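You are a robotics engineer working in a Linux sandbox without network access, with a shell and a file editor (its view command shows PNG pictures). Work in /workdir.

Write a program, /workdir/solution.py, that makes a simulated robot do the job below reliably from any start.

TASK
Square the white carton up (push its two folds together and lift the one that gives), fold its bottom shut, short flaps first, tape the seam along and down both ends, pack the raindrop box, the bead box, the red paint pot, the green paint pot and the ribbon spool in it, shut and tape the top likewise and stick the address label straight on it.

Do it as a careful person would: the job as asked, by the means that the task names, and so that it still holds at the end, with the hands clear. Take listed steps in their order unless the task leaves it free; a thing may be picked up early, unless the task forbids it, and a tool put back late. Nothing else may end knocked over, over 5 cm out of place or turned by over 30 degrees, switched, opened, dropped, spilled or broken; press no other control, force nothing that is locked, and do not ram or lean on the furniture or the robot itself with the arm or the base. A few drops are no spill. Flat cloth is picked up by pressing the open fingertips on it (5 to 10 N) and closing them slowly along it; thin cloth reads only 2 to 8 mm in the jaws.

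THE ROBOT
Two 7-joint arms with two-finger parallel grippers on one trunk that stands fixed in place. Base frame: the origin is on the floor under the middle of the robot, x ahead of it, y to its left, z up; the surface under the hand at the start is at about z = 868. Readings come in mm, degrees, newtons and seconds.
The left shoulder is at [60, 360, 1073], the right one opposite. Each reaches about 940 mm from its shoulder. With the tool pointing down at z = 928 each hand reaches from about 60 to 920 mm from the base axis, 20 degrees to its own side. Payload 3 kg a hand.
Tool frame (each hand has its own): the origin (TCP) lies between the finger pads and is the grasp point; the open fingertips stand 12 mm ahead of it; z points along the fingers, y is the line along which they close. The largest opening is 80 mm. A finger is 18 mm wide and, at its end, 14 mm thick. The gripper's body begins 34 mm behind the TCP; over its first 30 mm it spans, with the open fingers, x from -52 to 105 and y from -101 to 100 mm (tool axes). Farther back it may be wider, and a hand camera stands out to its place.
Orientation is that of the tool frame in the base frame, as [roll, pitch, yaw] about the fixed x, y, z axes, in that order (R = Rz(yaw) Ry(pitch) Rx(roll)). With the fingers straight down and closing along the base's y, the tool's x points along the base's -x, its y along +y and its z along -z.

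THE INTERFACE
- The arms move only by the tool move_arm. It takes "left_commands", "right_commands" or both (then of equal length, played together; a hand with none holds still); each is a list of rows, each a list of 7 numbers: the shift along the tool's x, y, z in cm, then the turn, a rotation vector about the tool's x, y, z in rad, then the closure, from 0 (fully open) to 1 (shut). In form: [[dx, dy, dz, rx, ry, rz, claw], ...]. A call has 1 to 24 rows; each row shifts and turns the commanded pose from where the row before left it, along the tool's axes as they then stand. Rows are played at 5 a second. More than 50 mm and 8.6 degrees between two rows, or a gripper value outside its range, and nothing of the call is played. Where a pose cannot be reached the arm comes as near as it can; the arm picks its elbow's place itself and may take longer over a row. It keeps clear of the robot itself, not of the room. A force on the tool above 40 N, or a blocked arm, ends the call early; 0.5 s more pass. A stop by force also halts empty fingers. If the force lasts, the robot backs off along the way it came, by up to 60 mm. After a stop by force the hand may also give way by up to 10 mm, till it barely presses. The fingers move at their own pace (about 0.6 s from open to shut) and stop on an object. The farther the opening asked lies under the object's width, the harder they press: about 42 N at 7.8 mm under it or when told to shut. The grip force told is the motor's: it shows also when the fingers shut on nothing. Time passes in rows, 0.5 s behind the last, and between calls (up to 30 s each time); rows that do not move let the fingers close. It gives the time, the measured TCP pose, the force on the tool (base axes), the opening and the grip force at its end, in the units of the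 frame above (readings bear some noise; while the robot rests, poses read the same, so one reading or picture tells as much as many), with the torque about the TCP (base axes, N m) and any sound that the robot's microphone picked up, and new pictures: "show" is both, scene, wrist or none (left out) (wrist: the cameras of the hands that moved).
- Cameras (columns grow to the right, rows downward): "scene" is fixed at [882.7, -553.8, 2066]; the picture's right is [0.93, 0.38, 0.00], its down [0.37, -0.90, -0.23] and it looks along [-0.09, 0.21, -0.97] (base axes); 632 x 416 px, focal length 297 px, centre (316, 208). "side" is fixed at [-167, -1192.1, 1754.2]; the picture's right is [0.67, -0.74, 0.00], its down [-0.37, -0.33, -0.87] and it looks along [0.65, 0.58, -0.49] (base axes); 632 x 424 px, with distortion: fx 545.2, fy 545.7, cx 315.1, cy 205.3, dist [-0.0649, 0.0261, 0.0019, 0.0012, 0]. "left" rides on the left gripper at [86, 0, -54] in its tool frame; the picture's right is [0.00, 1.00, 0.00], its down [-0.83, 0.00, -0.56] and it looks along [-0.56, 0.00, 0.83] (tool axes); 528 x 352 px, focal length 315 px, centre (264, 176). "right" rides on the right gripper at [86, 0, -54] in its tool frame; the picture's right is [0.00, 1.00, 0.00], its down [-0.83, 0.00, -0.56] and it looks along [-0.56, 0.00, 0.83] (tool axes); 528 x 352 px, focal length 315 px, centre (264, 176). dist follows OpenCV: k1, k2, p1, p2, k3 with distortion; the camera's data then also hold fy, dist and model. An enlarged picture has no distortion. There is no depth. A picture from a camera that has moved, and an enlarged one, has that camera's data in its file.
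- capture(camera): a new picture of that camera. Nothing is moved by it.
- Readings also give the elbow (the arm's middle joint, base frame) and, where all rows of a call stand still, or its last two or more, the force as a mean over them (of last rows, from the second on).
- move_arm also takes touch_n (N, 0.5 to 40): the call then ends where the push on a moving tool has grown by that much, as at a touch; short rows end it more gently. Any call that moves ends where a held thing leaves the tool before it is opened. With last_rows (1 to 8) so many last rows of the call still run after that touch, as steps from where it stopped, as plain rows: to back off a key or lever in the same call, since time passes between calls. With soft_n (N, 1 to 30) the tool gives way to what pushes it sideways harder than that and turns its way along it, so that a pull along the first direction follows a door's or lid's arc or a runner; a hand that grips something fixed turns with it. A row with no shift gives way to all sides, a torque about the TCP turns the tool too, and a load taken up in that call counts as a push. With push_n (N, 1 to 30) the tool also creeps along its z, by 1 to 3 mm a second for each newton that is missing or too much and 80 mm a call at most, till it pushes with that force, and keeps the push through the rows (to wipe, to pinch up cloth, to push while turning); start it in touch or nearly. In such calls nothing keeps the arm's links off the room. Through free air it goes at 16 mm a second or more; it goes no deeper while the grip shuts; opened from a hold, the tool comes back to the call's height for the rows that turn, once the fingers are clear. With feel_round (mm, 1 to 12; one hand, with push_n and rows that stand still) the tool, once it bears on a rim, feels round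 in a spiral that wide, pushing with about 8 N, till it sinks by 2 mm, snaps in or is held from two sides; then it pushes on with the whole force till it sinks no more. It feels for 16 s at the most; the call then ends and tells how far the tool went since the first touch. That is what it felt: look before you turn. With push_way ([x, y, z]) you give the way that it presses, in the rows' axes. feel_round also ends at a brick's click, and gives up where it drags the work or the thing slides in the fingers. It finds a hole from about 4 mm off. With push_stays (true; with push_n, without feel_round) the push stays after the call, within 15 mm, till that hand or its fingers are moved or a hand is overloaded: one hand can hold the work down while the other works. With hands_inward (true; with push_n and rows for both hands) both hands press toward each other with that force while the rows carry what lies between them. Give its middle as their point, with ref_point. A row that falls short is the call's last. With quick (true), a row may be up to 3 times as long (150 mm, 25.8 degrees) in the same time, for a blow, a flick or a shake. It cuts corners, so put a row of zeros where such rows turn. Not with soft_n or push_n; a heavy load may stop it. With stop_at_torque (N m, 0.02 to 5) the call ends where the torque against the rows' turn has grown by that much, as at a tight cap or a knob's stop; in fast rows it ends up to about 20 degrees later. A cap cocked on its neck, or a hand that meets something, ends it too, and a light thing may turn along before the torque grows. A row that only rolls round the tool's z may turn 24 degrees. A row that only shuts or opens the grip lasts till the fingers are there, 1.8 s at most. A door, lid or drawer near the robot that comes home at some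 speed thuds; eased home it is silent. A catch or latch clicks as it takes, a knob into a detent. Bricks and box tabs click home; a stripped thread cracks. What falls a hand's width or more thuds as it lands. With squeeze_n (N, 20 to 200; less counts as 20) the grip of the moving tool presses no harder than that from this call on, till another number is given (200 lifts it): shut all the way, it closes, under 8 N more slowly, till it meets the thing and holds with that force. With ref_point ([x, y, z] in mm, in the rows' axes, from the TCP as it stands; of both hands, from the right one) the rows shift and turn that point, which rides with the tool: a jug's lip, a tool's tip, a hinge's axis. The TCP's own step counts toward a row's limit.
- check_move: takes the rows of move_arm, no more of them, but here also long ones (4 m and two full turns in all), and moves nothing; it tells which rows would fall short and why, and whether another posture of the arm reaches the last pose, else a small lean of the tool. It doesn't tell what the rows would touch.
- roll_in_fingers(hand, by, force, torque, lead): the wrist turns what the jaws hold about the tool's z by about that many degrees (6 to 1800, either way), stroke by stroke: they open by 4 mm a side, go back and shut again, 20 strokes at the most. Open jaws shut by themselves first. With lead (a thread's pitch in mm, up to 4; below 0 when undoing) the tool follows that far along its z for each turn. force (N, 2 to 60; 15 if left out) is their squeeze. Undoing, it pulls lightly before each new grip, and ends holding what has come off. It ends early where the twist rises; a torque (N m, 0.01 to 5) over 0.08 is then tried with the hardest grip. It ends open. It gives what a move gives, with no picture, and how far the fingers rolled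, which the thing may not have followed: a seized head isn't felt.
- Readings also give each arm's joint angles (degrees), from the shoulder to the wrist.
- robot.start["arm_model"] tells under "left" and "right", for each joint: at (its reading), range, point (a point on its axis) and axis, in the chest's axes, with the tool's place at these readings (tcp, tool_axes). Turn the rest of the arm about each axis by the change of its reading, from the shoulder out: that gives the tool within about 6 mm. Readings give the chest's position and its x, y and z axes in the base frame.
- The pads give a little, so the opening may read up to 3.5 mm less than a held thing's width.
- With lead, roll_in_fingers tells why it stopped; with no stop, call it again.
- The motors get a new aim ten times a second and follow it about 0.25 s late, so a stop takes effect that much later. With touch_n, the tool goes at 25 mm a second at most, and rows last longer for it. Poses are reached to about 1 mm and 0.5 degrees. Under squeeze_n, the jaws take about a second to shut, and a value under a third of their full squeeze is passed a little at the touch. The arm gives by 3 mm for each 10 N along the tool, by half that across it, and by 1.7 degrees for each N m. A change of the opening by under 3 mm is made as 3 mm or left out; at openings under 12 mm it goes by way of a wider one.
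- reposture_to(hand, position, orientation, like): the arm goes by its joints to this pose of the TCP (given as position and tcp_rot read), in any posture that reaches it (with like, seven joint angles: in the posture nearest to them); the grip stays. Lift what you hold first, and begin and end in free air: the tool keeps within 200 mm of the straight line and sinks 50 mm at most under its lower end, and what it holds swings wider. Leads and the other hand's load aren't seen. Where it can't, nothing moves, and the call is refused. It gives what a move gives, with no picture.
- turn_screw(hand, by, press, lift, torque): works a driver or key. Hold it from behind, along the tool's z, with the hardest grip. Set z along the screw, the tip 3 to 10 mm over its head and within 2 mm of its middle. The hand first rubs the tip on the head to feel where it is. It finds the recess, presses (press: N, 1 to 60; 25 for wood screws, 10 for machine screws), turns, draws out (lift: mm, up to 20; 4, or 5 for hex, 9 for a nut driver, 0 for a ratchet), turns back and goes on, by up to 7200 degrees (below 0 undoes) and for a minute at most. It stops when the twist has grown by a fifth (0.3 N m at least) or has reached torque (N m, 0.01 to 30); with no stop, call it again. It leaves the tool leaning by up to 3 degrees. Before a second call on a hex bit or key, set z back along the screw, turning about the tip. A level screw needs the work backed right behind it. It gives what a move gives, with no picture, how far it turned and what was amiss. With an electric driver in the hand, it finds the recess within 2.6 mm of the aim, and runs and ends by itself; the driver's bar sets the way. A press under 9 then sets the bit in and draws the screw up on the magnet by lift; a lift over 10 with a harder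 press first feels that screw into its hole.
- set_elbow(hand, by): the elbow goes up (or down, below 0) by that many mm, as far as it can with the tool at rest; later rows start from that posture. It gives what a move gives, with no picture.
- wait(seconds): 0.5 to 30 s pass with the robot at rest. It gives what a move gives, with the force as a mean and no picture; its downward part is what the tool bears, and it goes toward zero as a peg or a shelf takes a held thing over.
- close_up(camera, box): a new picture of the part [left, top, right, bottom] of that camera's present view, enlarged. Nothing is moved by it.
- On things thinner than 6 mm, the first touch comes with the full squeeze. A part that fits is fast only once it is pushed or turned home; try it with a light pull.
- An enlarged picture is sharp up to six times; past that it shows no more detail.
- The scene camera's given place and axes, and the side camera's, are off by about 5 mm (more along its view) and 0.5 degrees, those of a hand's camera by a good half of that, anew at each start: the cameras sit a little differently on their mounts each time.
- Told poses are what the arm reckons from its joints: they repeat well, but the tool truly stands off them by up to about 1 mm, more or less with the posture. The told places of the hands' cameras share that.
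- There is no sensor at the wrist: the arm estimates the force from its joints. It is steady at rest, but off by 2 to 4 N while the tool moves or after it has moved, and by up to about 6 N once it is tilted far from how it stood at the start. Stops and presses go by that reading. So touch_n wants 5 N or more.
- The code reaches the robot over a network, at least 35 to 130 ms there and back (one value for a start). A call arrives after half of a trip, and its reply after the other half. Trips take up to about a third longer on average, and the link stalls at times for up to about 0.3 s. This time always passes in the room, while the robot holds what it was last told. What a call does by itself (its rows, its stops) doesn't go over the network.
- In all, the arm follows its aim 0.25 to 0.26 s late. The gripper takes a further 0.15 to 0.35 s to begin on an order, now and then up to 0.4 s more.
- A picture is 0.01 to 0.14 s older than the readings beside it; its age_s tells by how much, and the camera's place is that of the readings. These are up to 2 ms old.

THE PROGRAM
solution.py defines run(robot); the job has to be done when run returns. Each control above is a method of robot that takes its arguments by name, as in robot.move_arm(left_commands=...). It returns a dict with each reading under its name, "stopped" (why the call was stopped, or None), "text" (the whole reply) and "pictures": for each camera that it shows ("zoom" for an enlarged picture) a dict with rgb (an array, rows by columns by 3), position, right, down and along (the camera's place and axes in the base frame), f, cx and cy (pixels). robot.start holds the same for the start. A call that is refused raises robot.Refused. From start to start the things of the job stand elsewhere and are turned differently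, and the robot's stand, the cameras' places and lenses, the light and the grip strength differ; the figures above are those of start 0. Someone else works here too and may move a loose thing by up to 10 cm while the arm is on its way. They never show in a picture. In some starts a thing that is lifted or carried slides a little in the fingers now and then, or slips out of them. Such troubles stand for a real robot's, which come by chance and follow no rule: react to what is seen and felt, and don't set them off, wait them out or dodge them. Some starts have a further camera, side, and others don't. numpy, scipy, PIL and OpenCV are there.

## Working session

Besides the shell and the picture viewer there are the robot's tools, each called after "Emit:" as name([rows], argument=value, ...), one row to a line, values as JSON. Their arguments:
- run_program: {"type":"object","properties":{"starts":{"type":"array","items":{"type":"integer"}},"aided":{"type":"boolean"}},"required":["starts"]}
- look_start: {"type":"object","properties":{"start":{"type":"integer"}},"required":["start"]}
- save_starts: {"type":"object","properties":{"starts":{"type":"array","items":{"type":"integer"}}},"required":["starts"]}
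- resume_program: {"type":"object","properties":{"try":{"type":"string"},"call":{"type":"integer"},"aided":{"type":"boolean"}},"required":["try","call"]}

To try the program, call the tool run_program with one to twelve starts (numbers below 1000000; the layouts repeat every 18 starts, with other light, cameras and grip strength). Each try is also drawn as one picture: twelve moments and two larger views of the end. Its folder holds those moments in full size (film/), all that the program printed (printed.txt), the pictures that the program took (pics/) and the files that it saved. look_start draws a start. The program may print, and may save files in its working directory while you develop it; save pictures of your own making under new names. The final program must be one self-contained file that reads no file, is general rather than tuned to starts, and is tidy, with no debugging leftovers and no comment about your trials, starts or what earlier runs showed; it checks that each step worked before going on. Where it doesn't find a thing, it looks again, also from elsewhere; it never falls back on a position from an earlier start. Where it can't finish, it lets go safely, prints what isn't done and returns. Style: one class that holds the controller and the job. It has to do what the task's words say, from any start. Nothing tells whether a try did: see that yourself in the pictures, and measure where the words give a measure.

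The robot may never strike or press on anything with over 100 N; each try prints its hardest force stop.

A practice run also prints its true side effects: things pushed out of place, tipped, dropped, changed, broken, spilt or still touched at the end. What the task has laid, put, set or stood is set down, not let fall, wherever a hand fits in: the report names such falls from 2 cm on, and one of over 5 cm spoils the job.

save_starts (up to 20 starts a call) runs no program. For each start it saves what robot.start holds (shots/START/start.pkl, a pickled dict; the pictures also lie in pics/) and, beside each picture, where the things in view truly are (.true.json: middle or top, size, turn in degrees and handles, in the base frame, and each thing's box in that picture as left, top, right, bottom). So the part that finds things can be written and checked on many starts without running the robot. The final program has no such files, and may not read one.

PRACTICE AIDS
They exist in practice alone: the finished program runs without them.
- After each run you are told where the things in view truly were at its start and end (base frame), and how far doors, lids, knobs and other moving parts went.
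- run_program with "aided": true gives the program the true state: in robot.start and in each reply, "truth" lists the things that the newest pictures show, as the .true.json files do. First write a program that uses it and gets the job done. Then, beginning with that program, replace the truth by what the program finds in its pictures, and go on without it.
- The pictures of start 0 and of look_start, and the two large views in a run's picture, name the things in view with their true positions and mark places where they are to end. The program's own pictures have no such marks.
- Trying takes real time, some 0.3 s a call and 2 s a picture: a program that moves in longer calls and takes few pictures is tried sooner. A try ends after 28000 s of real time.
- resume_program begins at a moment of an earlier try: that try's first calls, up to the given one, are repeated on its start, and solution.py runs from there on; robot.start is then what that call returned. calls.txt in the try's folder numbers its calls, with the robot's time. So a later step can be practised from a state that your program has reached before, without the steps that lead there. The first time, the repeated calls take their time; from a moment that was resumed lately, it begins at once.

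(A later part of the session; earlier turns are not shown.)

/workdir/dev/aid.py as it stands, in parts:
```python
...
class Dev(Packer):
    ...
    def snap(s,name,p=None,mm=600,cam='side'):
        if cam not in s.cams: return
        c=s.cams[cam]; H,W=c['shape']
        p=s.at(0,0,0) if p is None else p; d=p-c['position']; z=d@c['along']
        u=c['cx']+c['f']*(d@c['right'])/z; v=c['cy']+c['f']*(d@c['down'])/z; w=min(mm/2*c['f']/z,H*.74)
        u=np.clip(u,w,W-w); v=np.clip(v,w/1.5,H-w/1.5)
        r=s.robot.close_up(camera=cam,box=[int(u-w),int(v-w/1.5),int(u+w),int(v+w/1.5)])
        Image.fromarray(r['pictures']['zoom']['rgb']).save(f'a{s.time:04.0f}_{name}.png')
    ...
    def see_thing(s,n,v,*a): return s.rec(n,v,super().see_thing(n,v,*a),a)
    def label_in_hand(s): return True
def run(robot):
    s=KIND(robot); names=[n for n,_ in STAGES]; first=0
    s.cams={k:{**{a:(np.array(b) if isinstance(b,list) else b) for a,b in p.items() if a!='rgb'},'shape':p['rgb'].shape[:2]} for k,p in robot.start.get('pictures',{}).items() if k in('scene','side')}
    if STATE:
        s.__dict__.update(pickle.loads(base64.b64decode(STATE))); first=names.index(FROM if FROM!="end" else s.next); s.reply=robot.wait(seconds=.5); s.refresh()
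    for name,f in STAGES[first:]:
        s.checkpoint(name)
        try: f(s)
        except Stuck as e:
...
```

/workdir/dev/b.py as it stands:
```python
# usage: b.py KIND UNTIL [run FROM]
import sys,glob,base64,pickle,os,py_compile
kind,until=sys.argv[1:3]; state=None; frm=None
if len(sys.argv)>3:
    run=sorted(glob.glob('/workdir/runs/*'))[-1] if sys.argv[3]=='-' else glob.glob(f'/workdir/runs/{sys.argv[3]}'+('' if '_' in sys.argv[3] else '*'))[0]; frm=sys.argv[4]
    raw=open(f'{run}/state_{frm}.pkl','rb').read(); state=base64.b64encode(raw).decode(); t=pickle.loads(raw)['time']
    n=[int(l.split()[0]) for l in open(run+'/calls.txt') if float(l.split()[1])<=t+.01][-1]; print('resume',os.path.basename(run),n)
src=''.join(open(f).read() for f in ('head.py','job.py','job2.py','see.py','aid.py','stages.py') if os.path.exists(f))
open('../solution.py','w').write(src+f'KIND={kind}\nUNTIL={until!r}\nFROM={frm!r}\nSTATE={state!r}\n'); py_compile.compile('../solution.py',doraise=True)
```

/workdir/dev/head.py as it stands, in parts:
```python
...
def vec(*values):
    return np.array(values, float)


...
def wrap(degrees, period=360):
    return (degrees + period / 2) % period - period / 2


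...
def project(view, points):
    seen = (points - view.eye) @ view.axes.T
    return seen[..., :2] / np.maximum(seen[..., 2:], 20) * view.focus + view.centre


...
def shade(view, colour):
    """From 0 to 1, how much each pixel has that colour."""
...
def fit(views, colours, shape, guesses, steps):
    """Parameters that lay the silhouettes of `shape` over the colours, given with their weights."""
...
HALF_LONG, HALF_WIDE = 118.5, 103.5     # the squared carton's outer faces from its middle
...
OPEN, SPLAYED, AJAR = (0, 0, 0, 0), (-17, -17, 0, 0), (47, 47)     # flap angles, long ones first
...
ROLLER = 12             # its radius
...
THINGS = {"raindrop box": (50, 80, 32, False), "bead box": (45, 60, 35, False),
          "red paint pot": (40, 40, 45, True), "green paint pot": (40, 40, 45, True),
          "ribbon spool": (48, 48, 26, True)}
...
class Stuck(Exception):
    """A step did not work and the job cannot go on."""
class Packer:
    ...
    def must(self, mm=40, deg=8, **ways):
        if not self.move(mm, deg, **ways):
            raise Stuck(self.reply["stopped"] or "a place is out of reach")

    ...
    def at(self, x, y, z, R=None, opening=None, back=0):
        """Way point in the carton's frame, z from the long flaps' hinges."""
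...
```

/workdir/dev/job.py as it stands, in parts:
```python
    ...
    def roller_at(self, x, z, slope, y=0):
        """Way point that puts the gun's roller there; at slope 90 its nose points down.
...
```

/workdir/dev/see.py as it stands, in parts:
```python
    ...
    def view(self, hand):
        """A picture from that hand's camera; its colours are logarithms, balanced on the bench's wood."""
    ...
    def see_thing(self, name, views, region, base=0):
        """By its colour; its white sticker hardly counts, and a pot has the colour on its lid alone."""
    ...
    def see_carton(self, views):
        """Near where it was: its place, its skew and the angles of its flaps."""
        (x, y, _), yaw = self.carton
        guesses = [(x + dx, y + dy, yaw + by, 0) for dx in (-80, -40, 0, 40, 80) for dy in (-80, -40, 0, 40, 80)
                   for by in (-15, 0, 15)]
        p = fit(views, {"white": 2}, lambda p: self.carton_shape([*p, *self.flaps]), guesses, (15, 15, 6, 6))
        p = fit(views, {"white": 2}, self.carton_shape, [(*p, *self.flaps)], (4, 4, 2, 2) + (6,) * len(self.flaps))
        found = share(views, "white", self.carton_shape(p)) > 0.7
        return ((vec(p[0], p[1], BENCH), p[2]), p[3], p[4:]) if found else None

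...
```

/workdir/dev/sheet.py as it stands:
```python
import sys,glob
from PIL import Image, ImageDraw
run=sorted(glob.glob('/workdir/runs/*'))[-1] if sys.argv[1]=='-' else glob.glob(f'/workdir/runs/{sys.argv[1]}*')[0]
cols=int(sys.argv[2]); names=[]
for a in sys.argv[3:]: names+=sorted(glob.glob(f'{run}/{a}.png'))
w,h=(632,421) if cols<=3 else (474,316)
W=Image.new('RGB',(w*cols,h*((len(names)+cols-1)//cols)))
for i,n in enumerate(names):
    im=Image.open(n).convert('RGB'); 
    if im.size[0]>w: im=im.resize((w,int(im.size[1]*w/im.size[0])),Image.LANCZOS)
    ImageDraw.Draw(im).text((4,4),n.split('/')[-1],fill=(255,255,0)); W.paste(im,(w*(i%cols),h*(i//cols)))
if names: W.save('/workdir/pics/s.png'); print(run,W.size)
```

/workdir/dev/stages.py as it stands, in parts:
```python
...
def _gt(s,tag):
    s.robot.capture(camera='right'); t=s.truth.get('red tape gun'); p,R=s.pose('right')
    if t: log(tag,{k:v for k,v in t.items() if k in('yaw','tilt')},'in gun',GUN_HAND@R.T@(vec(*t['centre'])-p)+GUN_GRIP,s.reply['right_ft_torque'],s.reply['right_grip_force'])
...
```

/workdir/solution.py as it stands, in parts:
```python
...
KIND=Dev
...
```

View /workdir/runs/064_start0/film.png

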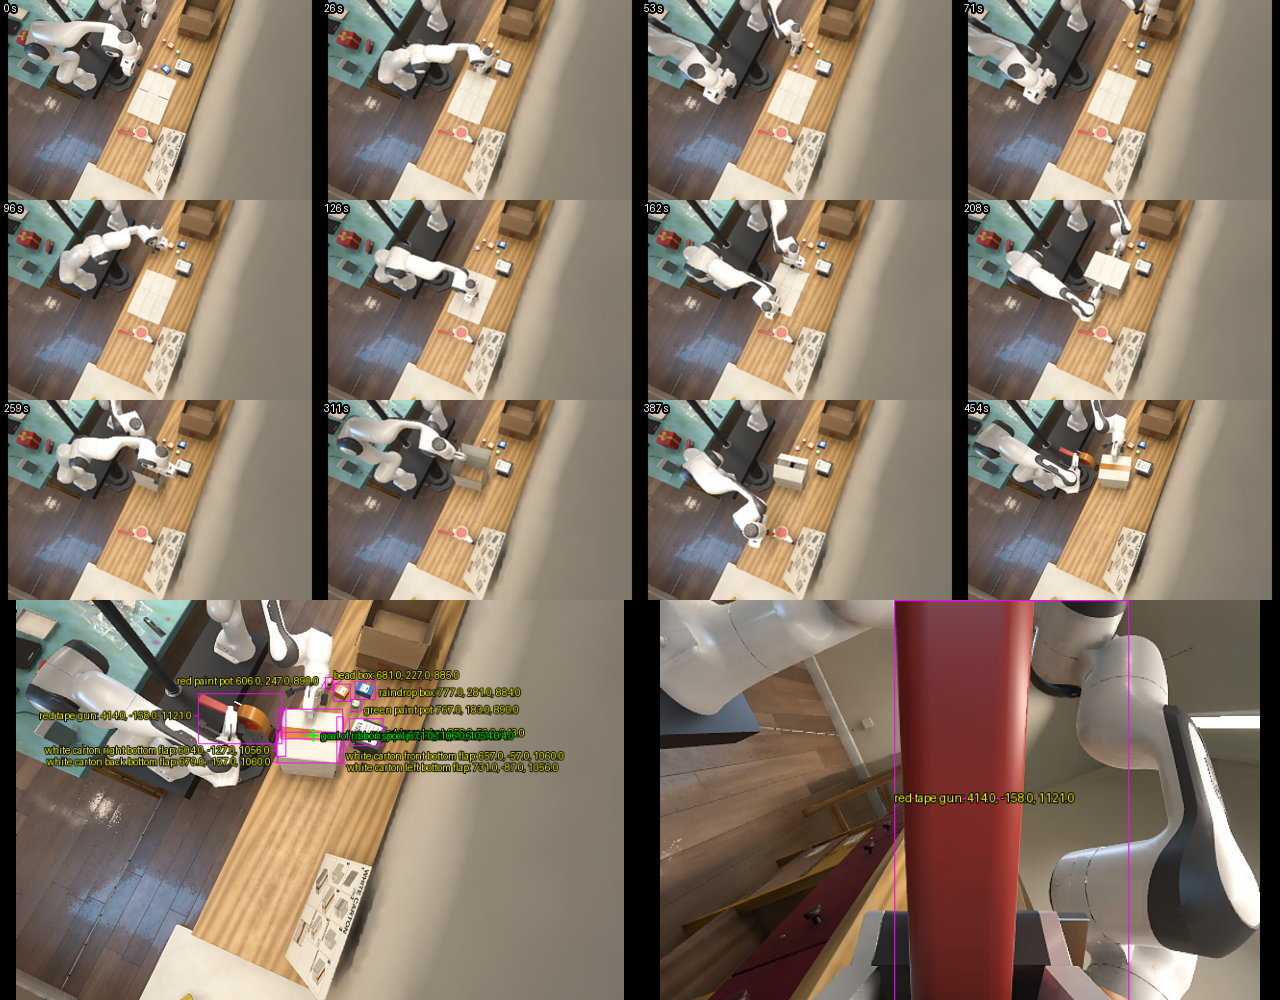

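```bash
cd /workdir/dev; grep -h taken ../runs/064*/log.txt; cp aid.py aid.bak; python3 - <<'EOF'
s=open('aid.py').read()
s=s.replace("    def label_in_hand(s): return True\n","""    def label_in_hand(s): return True
    def roll_on_end(s,end,first,last,slope):
        if end>0: return super().roll_on_end(end,first,last,slope)
        lead=float(np.interp(s.reply["right_grip_force"],(22,42),(24,16)))*.7; face=HALF_LONG+ROLLER
        for k in np.linspace(0,1,8):
            s.must(mm=8,right=[s.roller_at(end*(face-(.35+.65*k)*lead),first+(last-first)*k,slope)]); _gt(s,'g')
            if k<.3: s.snap('near',s.at(-120,0,0),200); s.snap('nears',s.at(-120,0,0),200,'scene')
        raise Stuck('test')
""")
open('aid.py','w').write(s)
EOF
python3 b.py Dev tape 064_start1 tape; cp aid.bak aid.py
```

```text
taken {'yaw': -5.0, 'tilt': 69} in gun [3.2 0.1 2.3] [-0.11, -0.39, -0.29] 42.3
taken {'yaw': -5.0, 'tilt': 69} in gun [1.1 0.8 0.3] [0.08, 0.04, -0.01] 44.8
taken {'yaw': -6.0, 'tilt': 68} in gun [ 3.4 -0.3 -0. ] [-0.48, -0.66, 0.06] 30.3
taken {'yaw': -5.0, 'tilt': 69} in gun [ 1.2 -0.2 -0.4] [-0.3, -0.33, 0.05] 30.1
resume 064_start1 200
```

Emit:
resume_program(try="064_start1", call=200, aided=true)

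```text
start 1: the program ran to its end; ended at 402 s after 54 calls; force stops 1, the hardest at 47 N; side effects: order carton front bottom is still touched; order gun is still touched; picture: runs/065_start1/film.png
truly, at the start (base frame, mm): white carton middle [610.0, -237.0, 870.0], turned -89.0 degrees; raindrop box middle [635.0, 225.0, 884.0], turned -89.0 degrees; white carton inside top [571.0, -238.0, 971.0], turned -89.0 degrees; bead box middle [565.0, 88.0, 885.0], turned 86.0 degrees; red paint pot middle [813.0, -143.0, 890.0], turned -177.0 degrees; green paint pot middle [663.0, 37.0, 890.0], turned 67.0 degrees; ribbon spool middle [628.0, -52.0, 881.0], turned -79.0 degrees; address label middle [765.0, 21.0, 943.0], turned -98.0 degrees; white carton back wall middle [615.0, -437.0, 881.0], turned to 178.0 degrees (shut 90.0, open 0.0); white carton left wall middle [610.0, -222.0, 877.0], turned to 2.0 degrees (shut 90.0, open 0.0); white carton back top flap middle [711.0, -435.0, 881.0], turned to 0.0 degrees (shut 90.0, open 0.0); white carton back bottom flap middle [518.0, -439.0, 881.0], turned to 0.0 degrees (shut 90.0, open 0.0); white carton left top flap middle [702.0, -220.0, 877.0], turned to 0.0 degrees (shut 90.0, open 0.0); white carton left bottom flap middle [518.0, -224.0, 877.0], turned to 0.0 degrees (shut 90.0, open 0.0); white carton front top flap middle [707.0, -235.0, 870.0], turned to 0.0 degrees (shut 90.0, open 0.0); white carton front bottom flap middle [514.0, -239.0, 870.0], turned to 0.0 degrees (shut 90.0, open 0.0)
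truly, at the end (base frame, mm): white carton middle [558.0, -87.0, 1014.0], turned -164.0 degrees; raindrop box middle [635.0, 225.0, 884.0], turned -89.0 degrees; white carton inside top [587.0, -184.0, 1054.0], turned -164.0 degrees; bead box middle [565.0, 88.0, 885.0], turned 86.0 degrees; red paint pot middle [481.0, 81.0, 890.0], turned -127.0 degrees; green paint pot middle [663.0, 37.0, 890.0], turned 67.0 degrees; ribbon spool middle [476.0, 181.0, 881.0], turned -99.0 degrees; address label middle [765.0, 21.0, 943.0], turned -98.0 degrees; white carton front bottom flap middle [572.0, -135.0, 1060.0], turned to 90.2 degrees (shut 90.0, open 0.0); red tape gun middle [338.0, -243.0, 1130.0], turned 9.0 degrees; white carton left bottom flap middle [647.0, -165.0, 1056.0], turned to 90.0 degrees (shut 90.0, open 0.0); white carton right bottom flap middle [520.0, -205.0, 1056.0], turned to 90.0 degrees (shut 90.0, open 0.0); white carton back bottom flap middle [595.0, -235.0, 1060.0], turned to 90.1 degrees (shut 90.0, open 0.0); white carton left wall middle [696.0, -153.0, 1014.0], turned to 88.1 degrees (shut 90.0, open 0.0); white carton right wall middle [471.0, -218.0, 1014.0], turned to 88.1 degrees (shut 90.0, open 0.0); white carton front top flap middle [559.0, -88.0, 918.0], turned to 1.5 degrees (shut 90.0, open 0.0)
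truly, parts that move: white carton back wall turns from 90 (shut) to 0 (open) degrees: 178 at the start, 75.2 to 178 on the way, 91.9 at the end; white carton left wall turns from 90 (shut) to 0 (open) degrees: 2 at the start, 2 to 104.8 on the way, 88.1 at the end; white carton back top flap turns from 90 (shut) to 0 (open) degrees: 0 at the start, -1 to 2.2 on the way, 0.8 at the end; white carton back bottom flap turns from 90 (shut) to 0 (open) degrees: 0 at the start, -24 to 90.2 on the way, 90.1 at the end; white carton left top flap turns from 90 (shut) to 0 (open) degrees: 0 at the start, 0 to 0 on the way, 0 at the end; white carton left bottom flap turns from 90 (shut) to 0 (open) degrees: 0 at the start, -0.1 to 106.4 on the way, 90 at the end; white carton front top flap turns from 90 (shut) to 0 (open) degrees: 0 at the start, -2.5 to 2.5 on the way, 1.5 at the end; white carton front bottom flap turns from 90 (shut) to 0 (open) degrees: 0 at the start, -22.1 to 90.2 on the way, 90.2 at the end
STUCK tape stopped in row 1 (right hand): the force on the tool passed its limit at 47 N (the readings are from after the stop); the commanded pose is now the measured one
```

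```bash
cd /workdir/dev; ./G - | tail -22 | cut -c1-140; python3 sheet.py - 3 'a*near*'
```

```text
378 _tape.roll_tape L[553 -119 1079] F[1 -2 6] w0 heard=rip 
384 roll_tape.feel L[553 -119 1077] F[1 -1 24] w0 | C[548 -93 1014] y-169 t90 lw88 bb90 lb90 fb90 rb90
384 roll_tape.roll_on_top R[560 -199 1258] F[3 1 3] w22 
386 roll_tape.roll_on_top R[530 -205 1258] F[4 1 7] w22 heard=rip 
387 roll_tape.roll_on_top R[500 -210 1258] F[2 1 8] w22 heard=rip 
388 roll_tape.roll_on_top R[477 -215 1258] F[3 2 8] w22 
394 _tape.roll_tape R[291 -252 1179] F[1 1 -1] w22 
395 _tape.roll_tape R[288 -252 1166] F[1 2 -1] w22 
396 roll_tape.roll_on_end R[294 -251 1165] F[-9 -1 4] w22 heard=rip 
g {'yaw': 10.0, 'tilt': 90} in gun [1.1 -0.1 0.6] [-0.31, 0.39, -0.05] 45.2
397 roll_tape.roll_on_end R[293 -250 1160] F[-18 -2 14] w22 | C[549 -92 1014] y-168 t90 lw88 bb90 lb90 fb90 rb90
g {'yaw': 10.0, 'tilt': 90} in gun [0.7 0.2 0.8] [-0.11, -0.2, 0.13] 45.6
398 roll_tape.roll_on_end R[293 -250 1155] F[-21 -6 19] w22 | C[552 -90 1014] y-168 t90 lw88 bb90 lb90 fb90 rb90
g {'yaw': 10.0, 'tilt': 90} in gun [0.4 0.8 0.9] [0.23, -0.85, 0.08] 45.1
400 roll_tape.roll_on_end R[292 -250 1148] F[-25 -9 22] w23 | C[553 -89 1014] y-167 t90 lw88 bb90 lb90 fb90 rb90
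g {'yaw': 10.0, 'tilt': 90} in gun [-0.5 2.9 1.2] [0.1, -0.96, 0.22] 44.7
400 roll_tape.roll_on_end R[292 -250 1140] F[-28 -7 24] w24 | C[555 -88 1014] y-166 t90 lw88 bb90 lb90 fb90 rb90
g {'yaw': 10.0, 'tilt': 91} in gun [-2.2 4.4 1.5] [0.15, -0.96, 0.32] 45.0
401 roll_tape.roll_on_end R[294 -250 1133] F[-29 -10 22] w24 | C[557 -86 1014] y-165 t90 lw88 bb90 lb90 fb90 rb90
g {'yaw': 9.0, 'tilt': 91} in gun [-3. 5.1 2.4] [0.34, -1.18, 0.01] 44.7
402 roll_tape.roll_on_end R[295 -251 1130] F[0 1 -2] w22 STOP stopped in row 1 (right hand): the force on the tool passed its limit at 47 N 
STUCK tape stopped in row 1 (right hand): the force on the tool passed its limit at 47 N (the readings are from after the stop); the command
/workdir/runs/065_start1 (1896, 842)
```

View /workdir/pics/s.png

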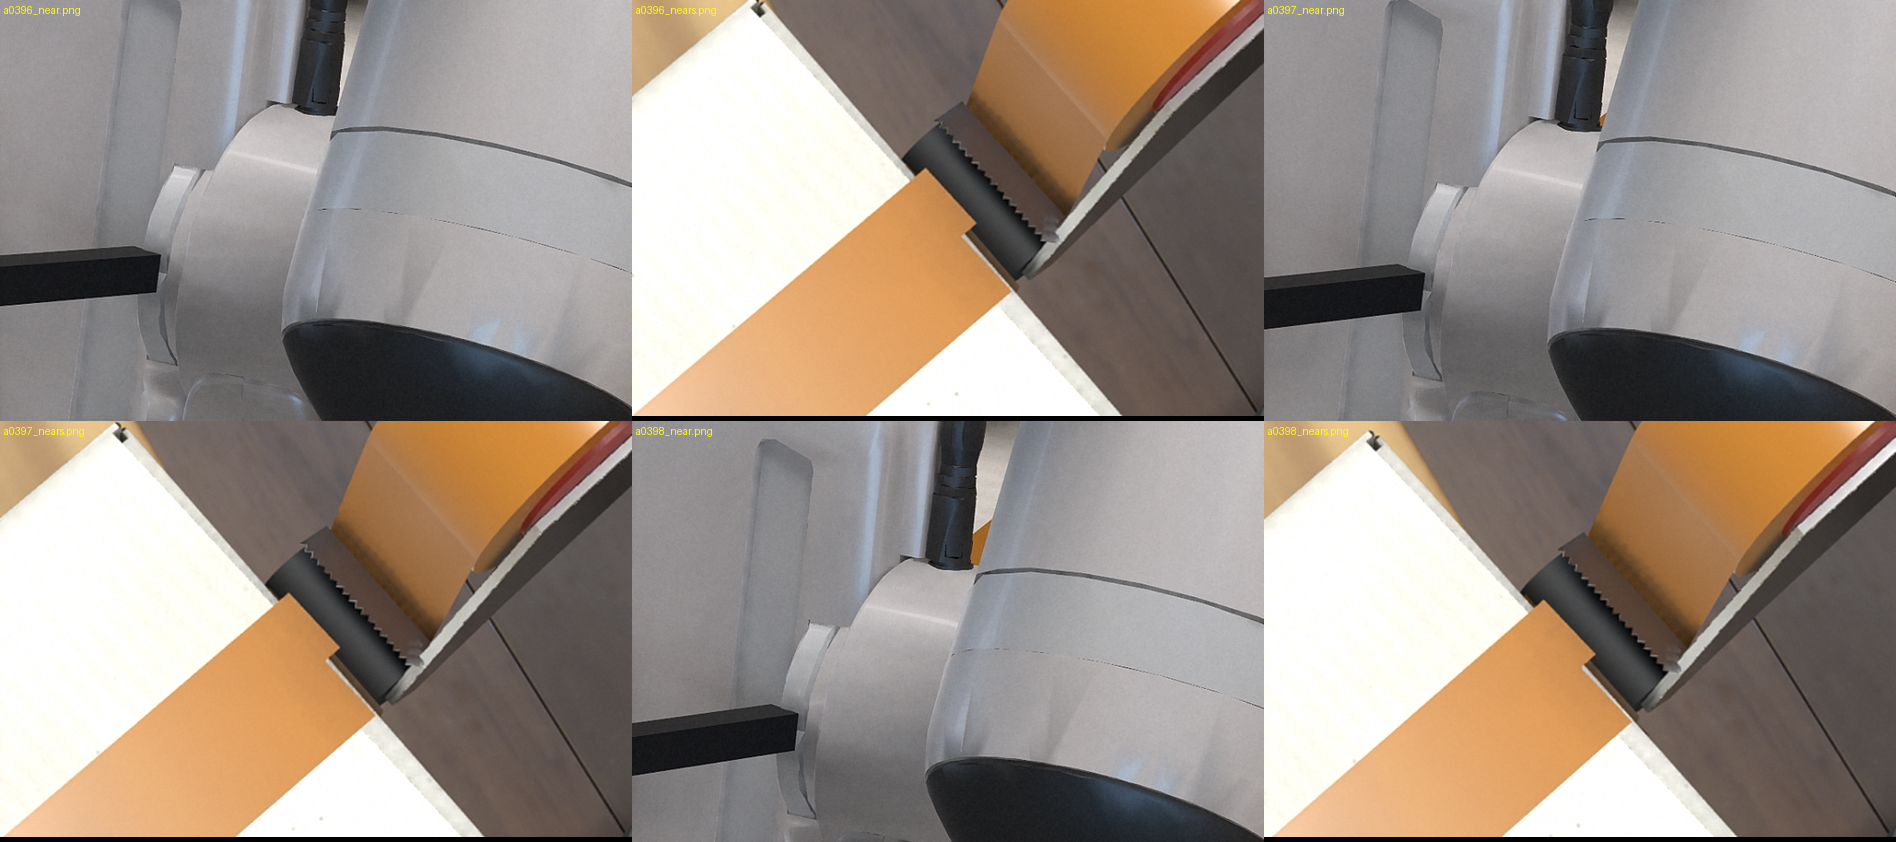

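```bash
cd /workdir/dev; cp aid.py aid.bak; python3 - <<'EOF'
s=open('aid.py').read()
s=s.replace("    def label_in_hand(s): return True\n","""    def label_in_hand(s): return True
    def roll_on_end(s,end,first,last,slope):
        if end>0: return super().roll_on_end(end,first,last,slope)
        lead=float(np.interp(s.reply["right_grip_force"],(22,42),(24,16)))*.7; face=HALF_LONG+ROLLER; first=-16
        s.must(mm=8,right=[s.roller_at(-face-4,first,slope)])
        for k in np.linspace(0,1,7):
            s.must(mm=8,right=[s.roller_at(end*(face-(.35+.65*k)*lead),first+(last-first)*k,slope)]); _gt(s,'g')
            if k<.1 or k>.9: s.snap('nears',s.at(-120,0,0),200,'scene')
""")
open('aid.py','w').write(s)
EOF
python3 b.py Dev back 064_start1 tape; cp aid.bak aid.py
```

```text
resume 064_start1 200
```

Emit:
resume_program(try="064_start1", call=200, aided=true)

```text
start 1: the program ran to its end; ended at 431 s after 63 calls; force stops 0; side effects: none; picture: runs/066_start1/film.png
truly, at the start (base frame, mm): white carton middle [610.0, -237.0, 870.0], turned -89.0 degrees; raindrop box middle [635.0, 225.0, 884.0], turned -89.0 degrees; white carton inside top [571.0, -238.0, 971.0], turned -89.0 degrees; bead box middle [565.0, 88.0, 885.0], turned 86.0 degrees; red paint pot middle [813.0, -143.0, 890.0], turned -177.0 degrees; green paint pot middle [663.0, 37.0, 890.0], turned 67.0 degrees; ribbon spool middle [628.0, -52.0, 881.0], turned -79.0 degrees; address label middle [765.0, 21.0, 943.0], turned -98.0 degrees; white carton back wall middle [615.0, -437.0, 881.0], turned to 178.0 degrees (shut 90.0, open 0.0); white carton left wall middle [610.0, -222.0, 877.0], turned to 2.0 degrees (shut 90.0, open 0.0); white carton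 back top flap middle [711.0, -435.0, 881.0], turned to 0.0 degrees (shut 90.0, open 0.0); white carton back bottom flap middle [518.0, -439.0, 881.0], turned to 0.0 degrees (shut 90.0, open 0.0); white carton left top flap middle [702.0, -220.0, 877.0], turned to 0.0 degrees (shut 90.0, open 0.0); white carton left bottom flap middle [518.0, -224.0, 877.0], turned to 0.0 degrees (shut 90.0, open 0.0); white carton front top flap middle [707.0, -235.0, 870.0], turned to 0.0 degrees (shut 90.0, open 0.0); white carton front bottom flap middle [514.0, -239.0, 870.0], turned to 0.0 degrees (shut 90.0, open 0.0)
truly, at the end (base frame, mm): white carton middle [548.0, -92.0, 1014.0], turned -168.0 degrees; raindrop box middle [635.0, 225.0, 884.0], turned -89.0 degrees; white carton inside top [570.0, -192.0, 1054.0], turned -168.0 degrees; bead box middle [565.0, 88.0, 885.0], turned 86.0 degrees; red paint pot middle [481.0, 81.0, 890.0], turned -127.0 degrees; green paint pot middle [663.0, 37.0, 890.0], turned 67.0 degrees; ribbon spool middle [476.0, 181.0, 881.0], turned -99.0 degrees; address label middle [765.0, 21.0, 943.0], turned -98.0 degrees; white carton right bottom flap middle [502.0, -208.0, 1056.0], turned to 90.0 degrees (shut 90.0, open 0.0); white carton right wall middle [452.0, -217.0, 1014.0], turned to 88.1 degrees (shut 90.0, open 0.0); white carton back bottom flap middle [574.0, -243.0, 1060.0], turned to 90.0 degrees (shut 90.0, open 0.0); white carton back wall middle [585.0, -293.0, 1014.0], turned to 91.9 degrees (shut 90.0, open 0.0); white carton right top flap middle [452.0, -216.0, 922.0], turned to -0.0 degrees (shut 90.0, open 0.0); white carton back top flap middle [585.0, -292.0, 918.0], turned to 0.7 degrees (shut 90.0, open 0.0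); white carton front bottom flap middle [559.0, -142.0, 1060.0], turned to 90.2 degrees (shut 90.0, open 0.0); open cardboard box middle [717.0, 528.0, 988.0], turned -87.0 degrees
truly, parts that move: white carton back wall turns from 90 (shut) to 0 (open) degrees: 178 at the start, 91.9 to 178 on the way, 91.9 at the end; white carton left wall turns from 90 (shut) to 0 (open) degrees: 2 at the start, 2 to 88.1 on the way, 88.1 at the end; white carton back top flap turns from 90 (shut) to 0 (open) degrees: 0 at the start, 0 to 0.7 on the way, 0.7 at the end; white carton back bottom flap turns from 90 (shut) to 0 (open) degrees: 0 at the start, 0 to 90.2 on the way, 90 at the end; white carton left top flap turns from 90 (shut) to 0 (open) degrees: 0 at the start, 0 to 0 on the way, 0 at the end; white carton left bottom flap turns from 90 (shut) to 0 (open) degrees: 0 at the start, 0 to 90 on the way, 90 at the end; white carton front top flap turns from 90 (shut) to 0 (open) degrees: 0 at the start, 0 to 0 on the way, 0 at the end; white carton front bottom flap turns from 90 (shut) to 0 (open) degrees: 0 at the start, 0 to 90.2 on the way, 90.2 at the end
```

```bash
cd /workdir/dev; ./G - tape back | tail -20 | cut -c1-140; python3 sheet.py - 3 'a*'
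```

```text
393 _tape.roll_tape R[291 -252 1180] F[2 1 -1] w22 | C[549 -94 1014] y-169 t90 lw88 bb90 lb90 fb90 rb90
394 _tape.roll_tape R[288 -252 1166] F[1 0 -1] w22 | C[548 -94 1014] y-169 t90 lw88 bb90 lb90 fb90 rb90
395 roll_tape.roll_on_end R[288 -253 1155] F[0 2 -2] w22 
396 roll_tape.roll_on_end R[294 -251 1155] F[-7 -1 -2] w22 heard=rip | C[549 -94 1014] y-169 t90 lw88 bb90 lb90 fb90 rb90
g {'yaw': 10.0, 'tilt': 90} in gun [2.2 0.6 0.5] [-0.21, 0.83, -0.13] 45.1
397 roll_tape.roll_on_end R[295 -250 1148] F[-9 -1 1] w22 
g {'yaw': 10.0, 'tilt': 90} in gun [1.5 0.6 0.5] [-0.35, 0.88, 0.05] 45.4
398 roll_tape.roll_on_end R[296 -250 1141] F[-8 -1 3] w22 
g {'yaw': 10.0, 'tilt': 90} in gun [2.1 -0.1 0.2] [-0.48, 0.82, 0.2] 45.0
399 roll_tape.roll_on_end R[297 -250 1134] F[-10 -1 3] w22 heard=rip | C[549 -93 1014] y-168 t90 lw88 bb90 lb90 fb90 rb90
g {'yaw': 10.0, 'tilt': 90} in gun [1.4 0.3 1. ] [-0.52, 1.06, 0.1] 44.8
400 roll_tape.roll_on_end R[298 -250 1127] F[-10 -2 3] w22 
g {'yaw': 10.0, 'tilt': 90} in gun [1.9 0.2 0.9] [-0.47, 0.94, 0.07] 45.1
400 roll_tape.roll_on_end R[299 -249 1120] F[-11 0 3] w22 
g {'yaw': 10.0, 'tilt': 90} in gun [1.3 -0.3 1.1] [-0.38, 1.11, 0.3] 45.5
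401 roll_tape.roll_on_end R[299 -249 1113] F[-13 -2 3] w22 
g {'yaw': 10.0, 'tilt': 90} in gun [1.9 0.2 0.2] [-0.23, 1.06, 0.24] 45.0
405 _tape.roll_tape R[341 -242 1162] F[0 0 -4] w22 
406 _tape.roll_tape R[328 -245 1202] F[0 0 -3] w22 heard=snap 
whole True
/workdir/runs/066_start1 (1896, 421)
```

View /workdir/pics/s.png

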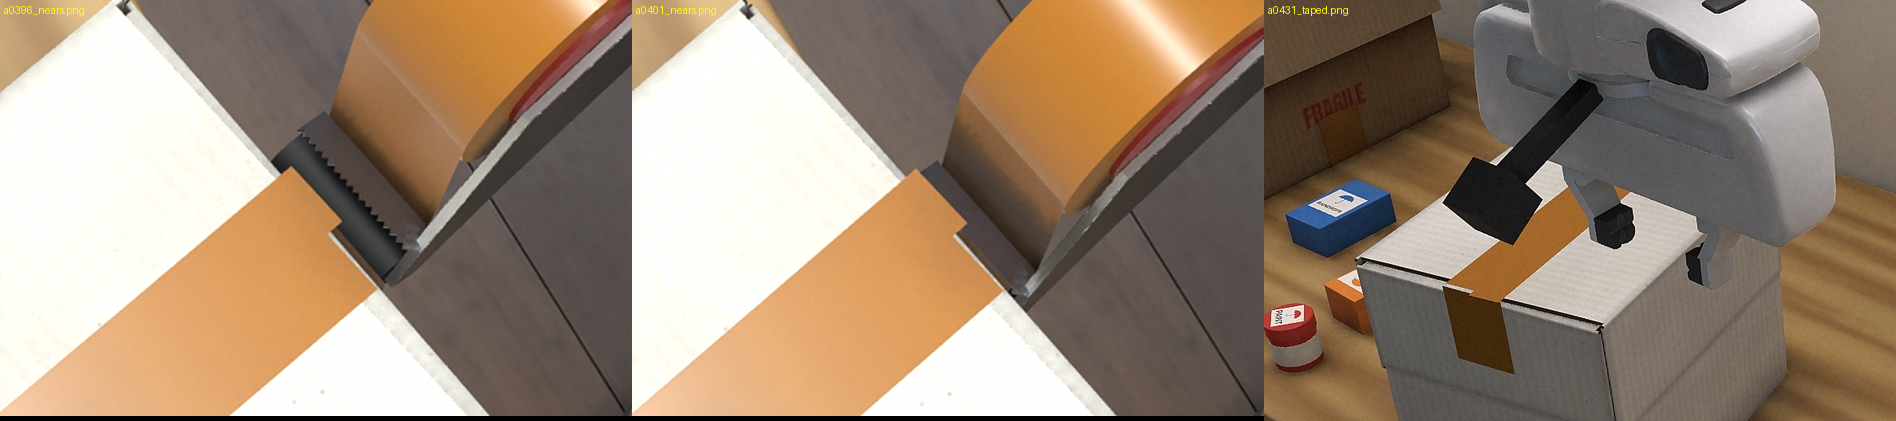

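```bash
cd /workdir/dev
cat > ov.py <<'EOF'
import pickle,glob,sys,time
exec(open('head.py').read()+open('job.py').read()+open('job2.py').read()+open('see.py').read())
np.set_printoptions(precision=1,suppress=True,linewidth=200)
def load(f):
    d=pickle.load(open(f,'rb')); p=Packer.__new__(Packer); p.__dict__.update(d['state']); p.wood={}; V=[]
    for v in d['views']:
        h=v['hand']; p.wood[h]=v['wood']; p.robot=SimpleNamespace(capture=lambda camera:{'pictures':{h:v['shot']}}); p.pose=lambda _:(None,v['tool']); w=p.view(h); w.rgb=v['shot']['rgb']; V.append(w)
    return d,p,V
def overlay(V,solids,col=None):
    I=[]
    for v in V:
        im=v.rgb.copy() if col is None else (v.rgb*.5+shade(v,col)[...,None]*vec(0,120,0)).astype(np.uint8)
        for s in solids: cv2.polylines(im,[cv2.convexHull((project(v,s)*16).astype(np.int32))],True,(255,0,0),1,cv2.LINE_AA,4)
        I.append(im[...,::-1])
    return np.hstack(I)
if __name__=='__main__':
  kind=sys.argv[1]; E=[]
  for f in sorted(sum((glob.glob(f'/workdir/runs/{r}*/v*_{kind}*.pkl') for r in sys.argv[2:]),[])):
    d,p,V=load(f); c,yaw=d['true']; t=time.time(); per=360
    if c is None: continue
    if kind=='carton': p.flaps=d['args'][0]; r=p.see_carton(V); x=r and (round(r[1],1),r[2]); r=r and r[0]; per=180; x=(p.flaps[:1],p.top,x)
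    elif d['kind'] in THINGS: r=p.see_thing(d['kind'],V,*d['args']); per=.01 if THINGS[d['kind']][3] else 180; x=len(V)
    else: r=getattr(p,'see_'+kind)(V); x=len(V)
    e=vec(*(r[0]-c)[:2],wrap(r[1]-yaw,per)) if r else vec(99,99,99); E.append(e)
    if np.abs(e*(1,1,2)).max()>3.5: print(f[14:],e,x,round(time.time()-t,1))
  E=np.array(E); ok=np.abs(E).max(1)<15; print(len(E),'mean',E[ok].mean(0),'sd',E[ok].std(0))
EOF
python3 ov.py carton 062 063 064; python3 - <<'EOF'
s=open('/workdir/dev/see.py').read()
s=s.replace('''        p = fit(views, {"white": 2}, self.carton_shape, [(*p, *self.flaps)], (4, 4, 2, 2) + (6,) * len(self.flaps))
''','''        p = vec(*p, *self.flaps)
        if self.flaps == AJAR:
            p = fit(views, {"white": 2}, self.carton_shape, [p], (4, 4, 2, 2, 6, 6))
''')
open('/workdir/dev/see.py','w').write(s)
EOF
python3 ov.py carton 062 063 064
```

```text
063_start0/v017_carton.pkl [-22.4  -0.1  -0.2] ((-17,), 192, (np.float64(-12.7), array([-21. , -19.8,  -5. ,   9.6]))) 0.9
063_start4/v014_carton.pkl [-1.2  5.2  0.7] ((0,), 192, (np.float64(1.6), array([ 51.1, -56.5, -21.4, -20.9]))) 0.9
064_start0/v015_carton.pkl [-6.3  0.6 -1. ] ((-17,), 192, (np.float64(-4.1), array([-17.3, -16.9,  -1.9,   0.1]))) 0.8
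064_start0/v016_carton.pkl [-5.  -0.4 -0.9] ((47,), 192, (np.float64(-1.8), array([52.9, 45.9]))) 0.5
064_start17/v015_carton.pkl [-3.8 -2.9 -0.3] ((47,), 192, (np.float64(-1.5), array([51.1, 46.1]))) 0.5
064_start17/v018_carton.pkl [-4.6 -2.   0.5] ((), 192, (np.float64(-1.5), array([], dtype=float64))) 0.3
35 mean [-0.6  0.1 -0.2] sd [2.2 1.7 0.5]
063_start0/v017_carton.pkl [-22.5   0.1  -0.3] ((-17,), 192, (np.float64(-12.9), array([-17., -17.,   0.,   0.]))) 0.2
063_start4/v014_carton.pkl [-1.   5.6  1.3] ((0,), 192, (np.float64(1.3), array([0., 0., 0., 0.]))) 0.3
064_start0/v015_carton.pkl [-6.3  0.7 -1. ] ((-17,), 192, (np.float64(-4.1), array([-17., -17.,   0.,   0.]))) 0.3
064_start0/v016_carton.pkl [-5.  -0.4 -0.9] ((47,), 192, (np.float64(-1.8), array([52.9, 45.9]))) 0.5
064_start17/v015_carton.pkl [-3.8 -2.9 -0.3] ((47,), 192, (np.float64(-1.5), array([51.1, 46.1]))) 0.5
064_start17/v018_carton.pkl [-4.6 -2.   0.5] ((), 192, (np.float64(-1.5), array([], dtype=float64))) 0.1
35 mean [-0.5 -0.  -0.2] sd [2.2 1.8 0.5]
```

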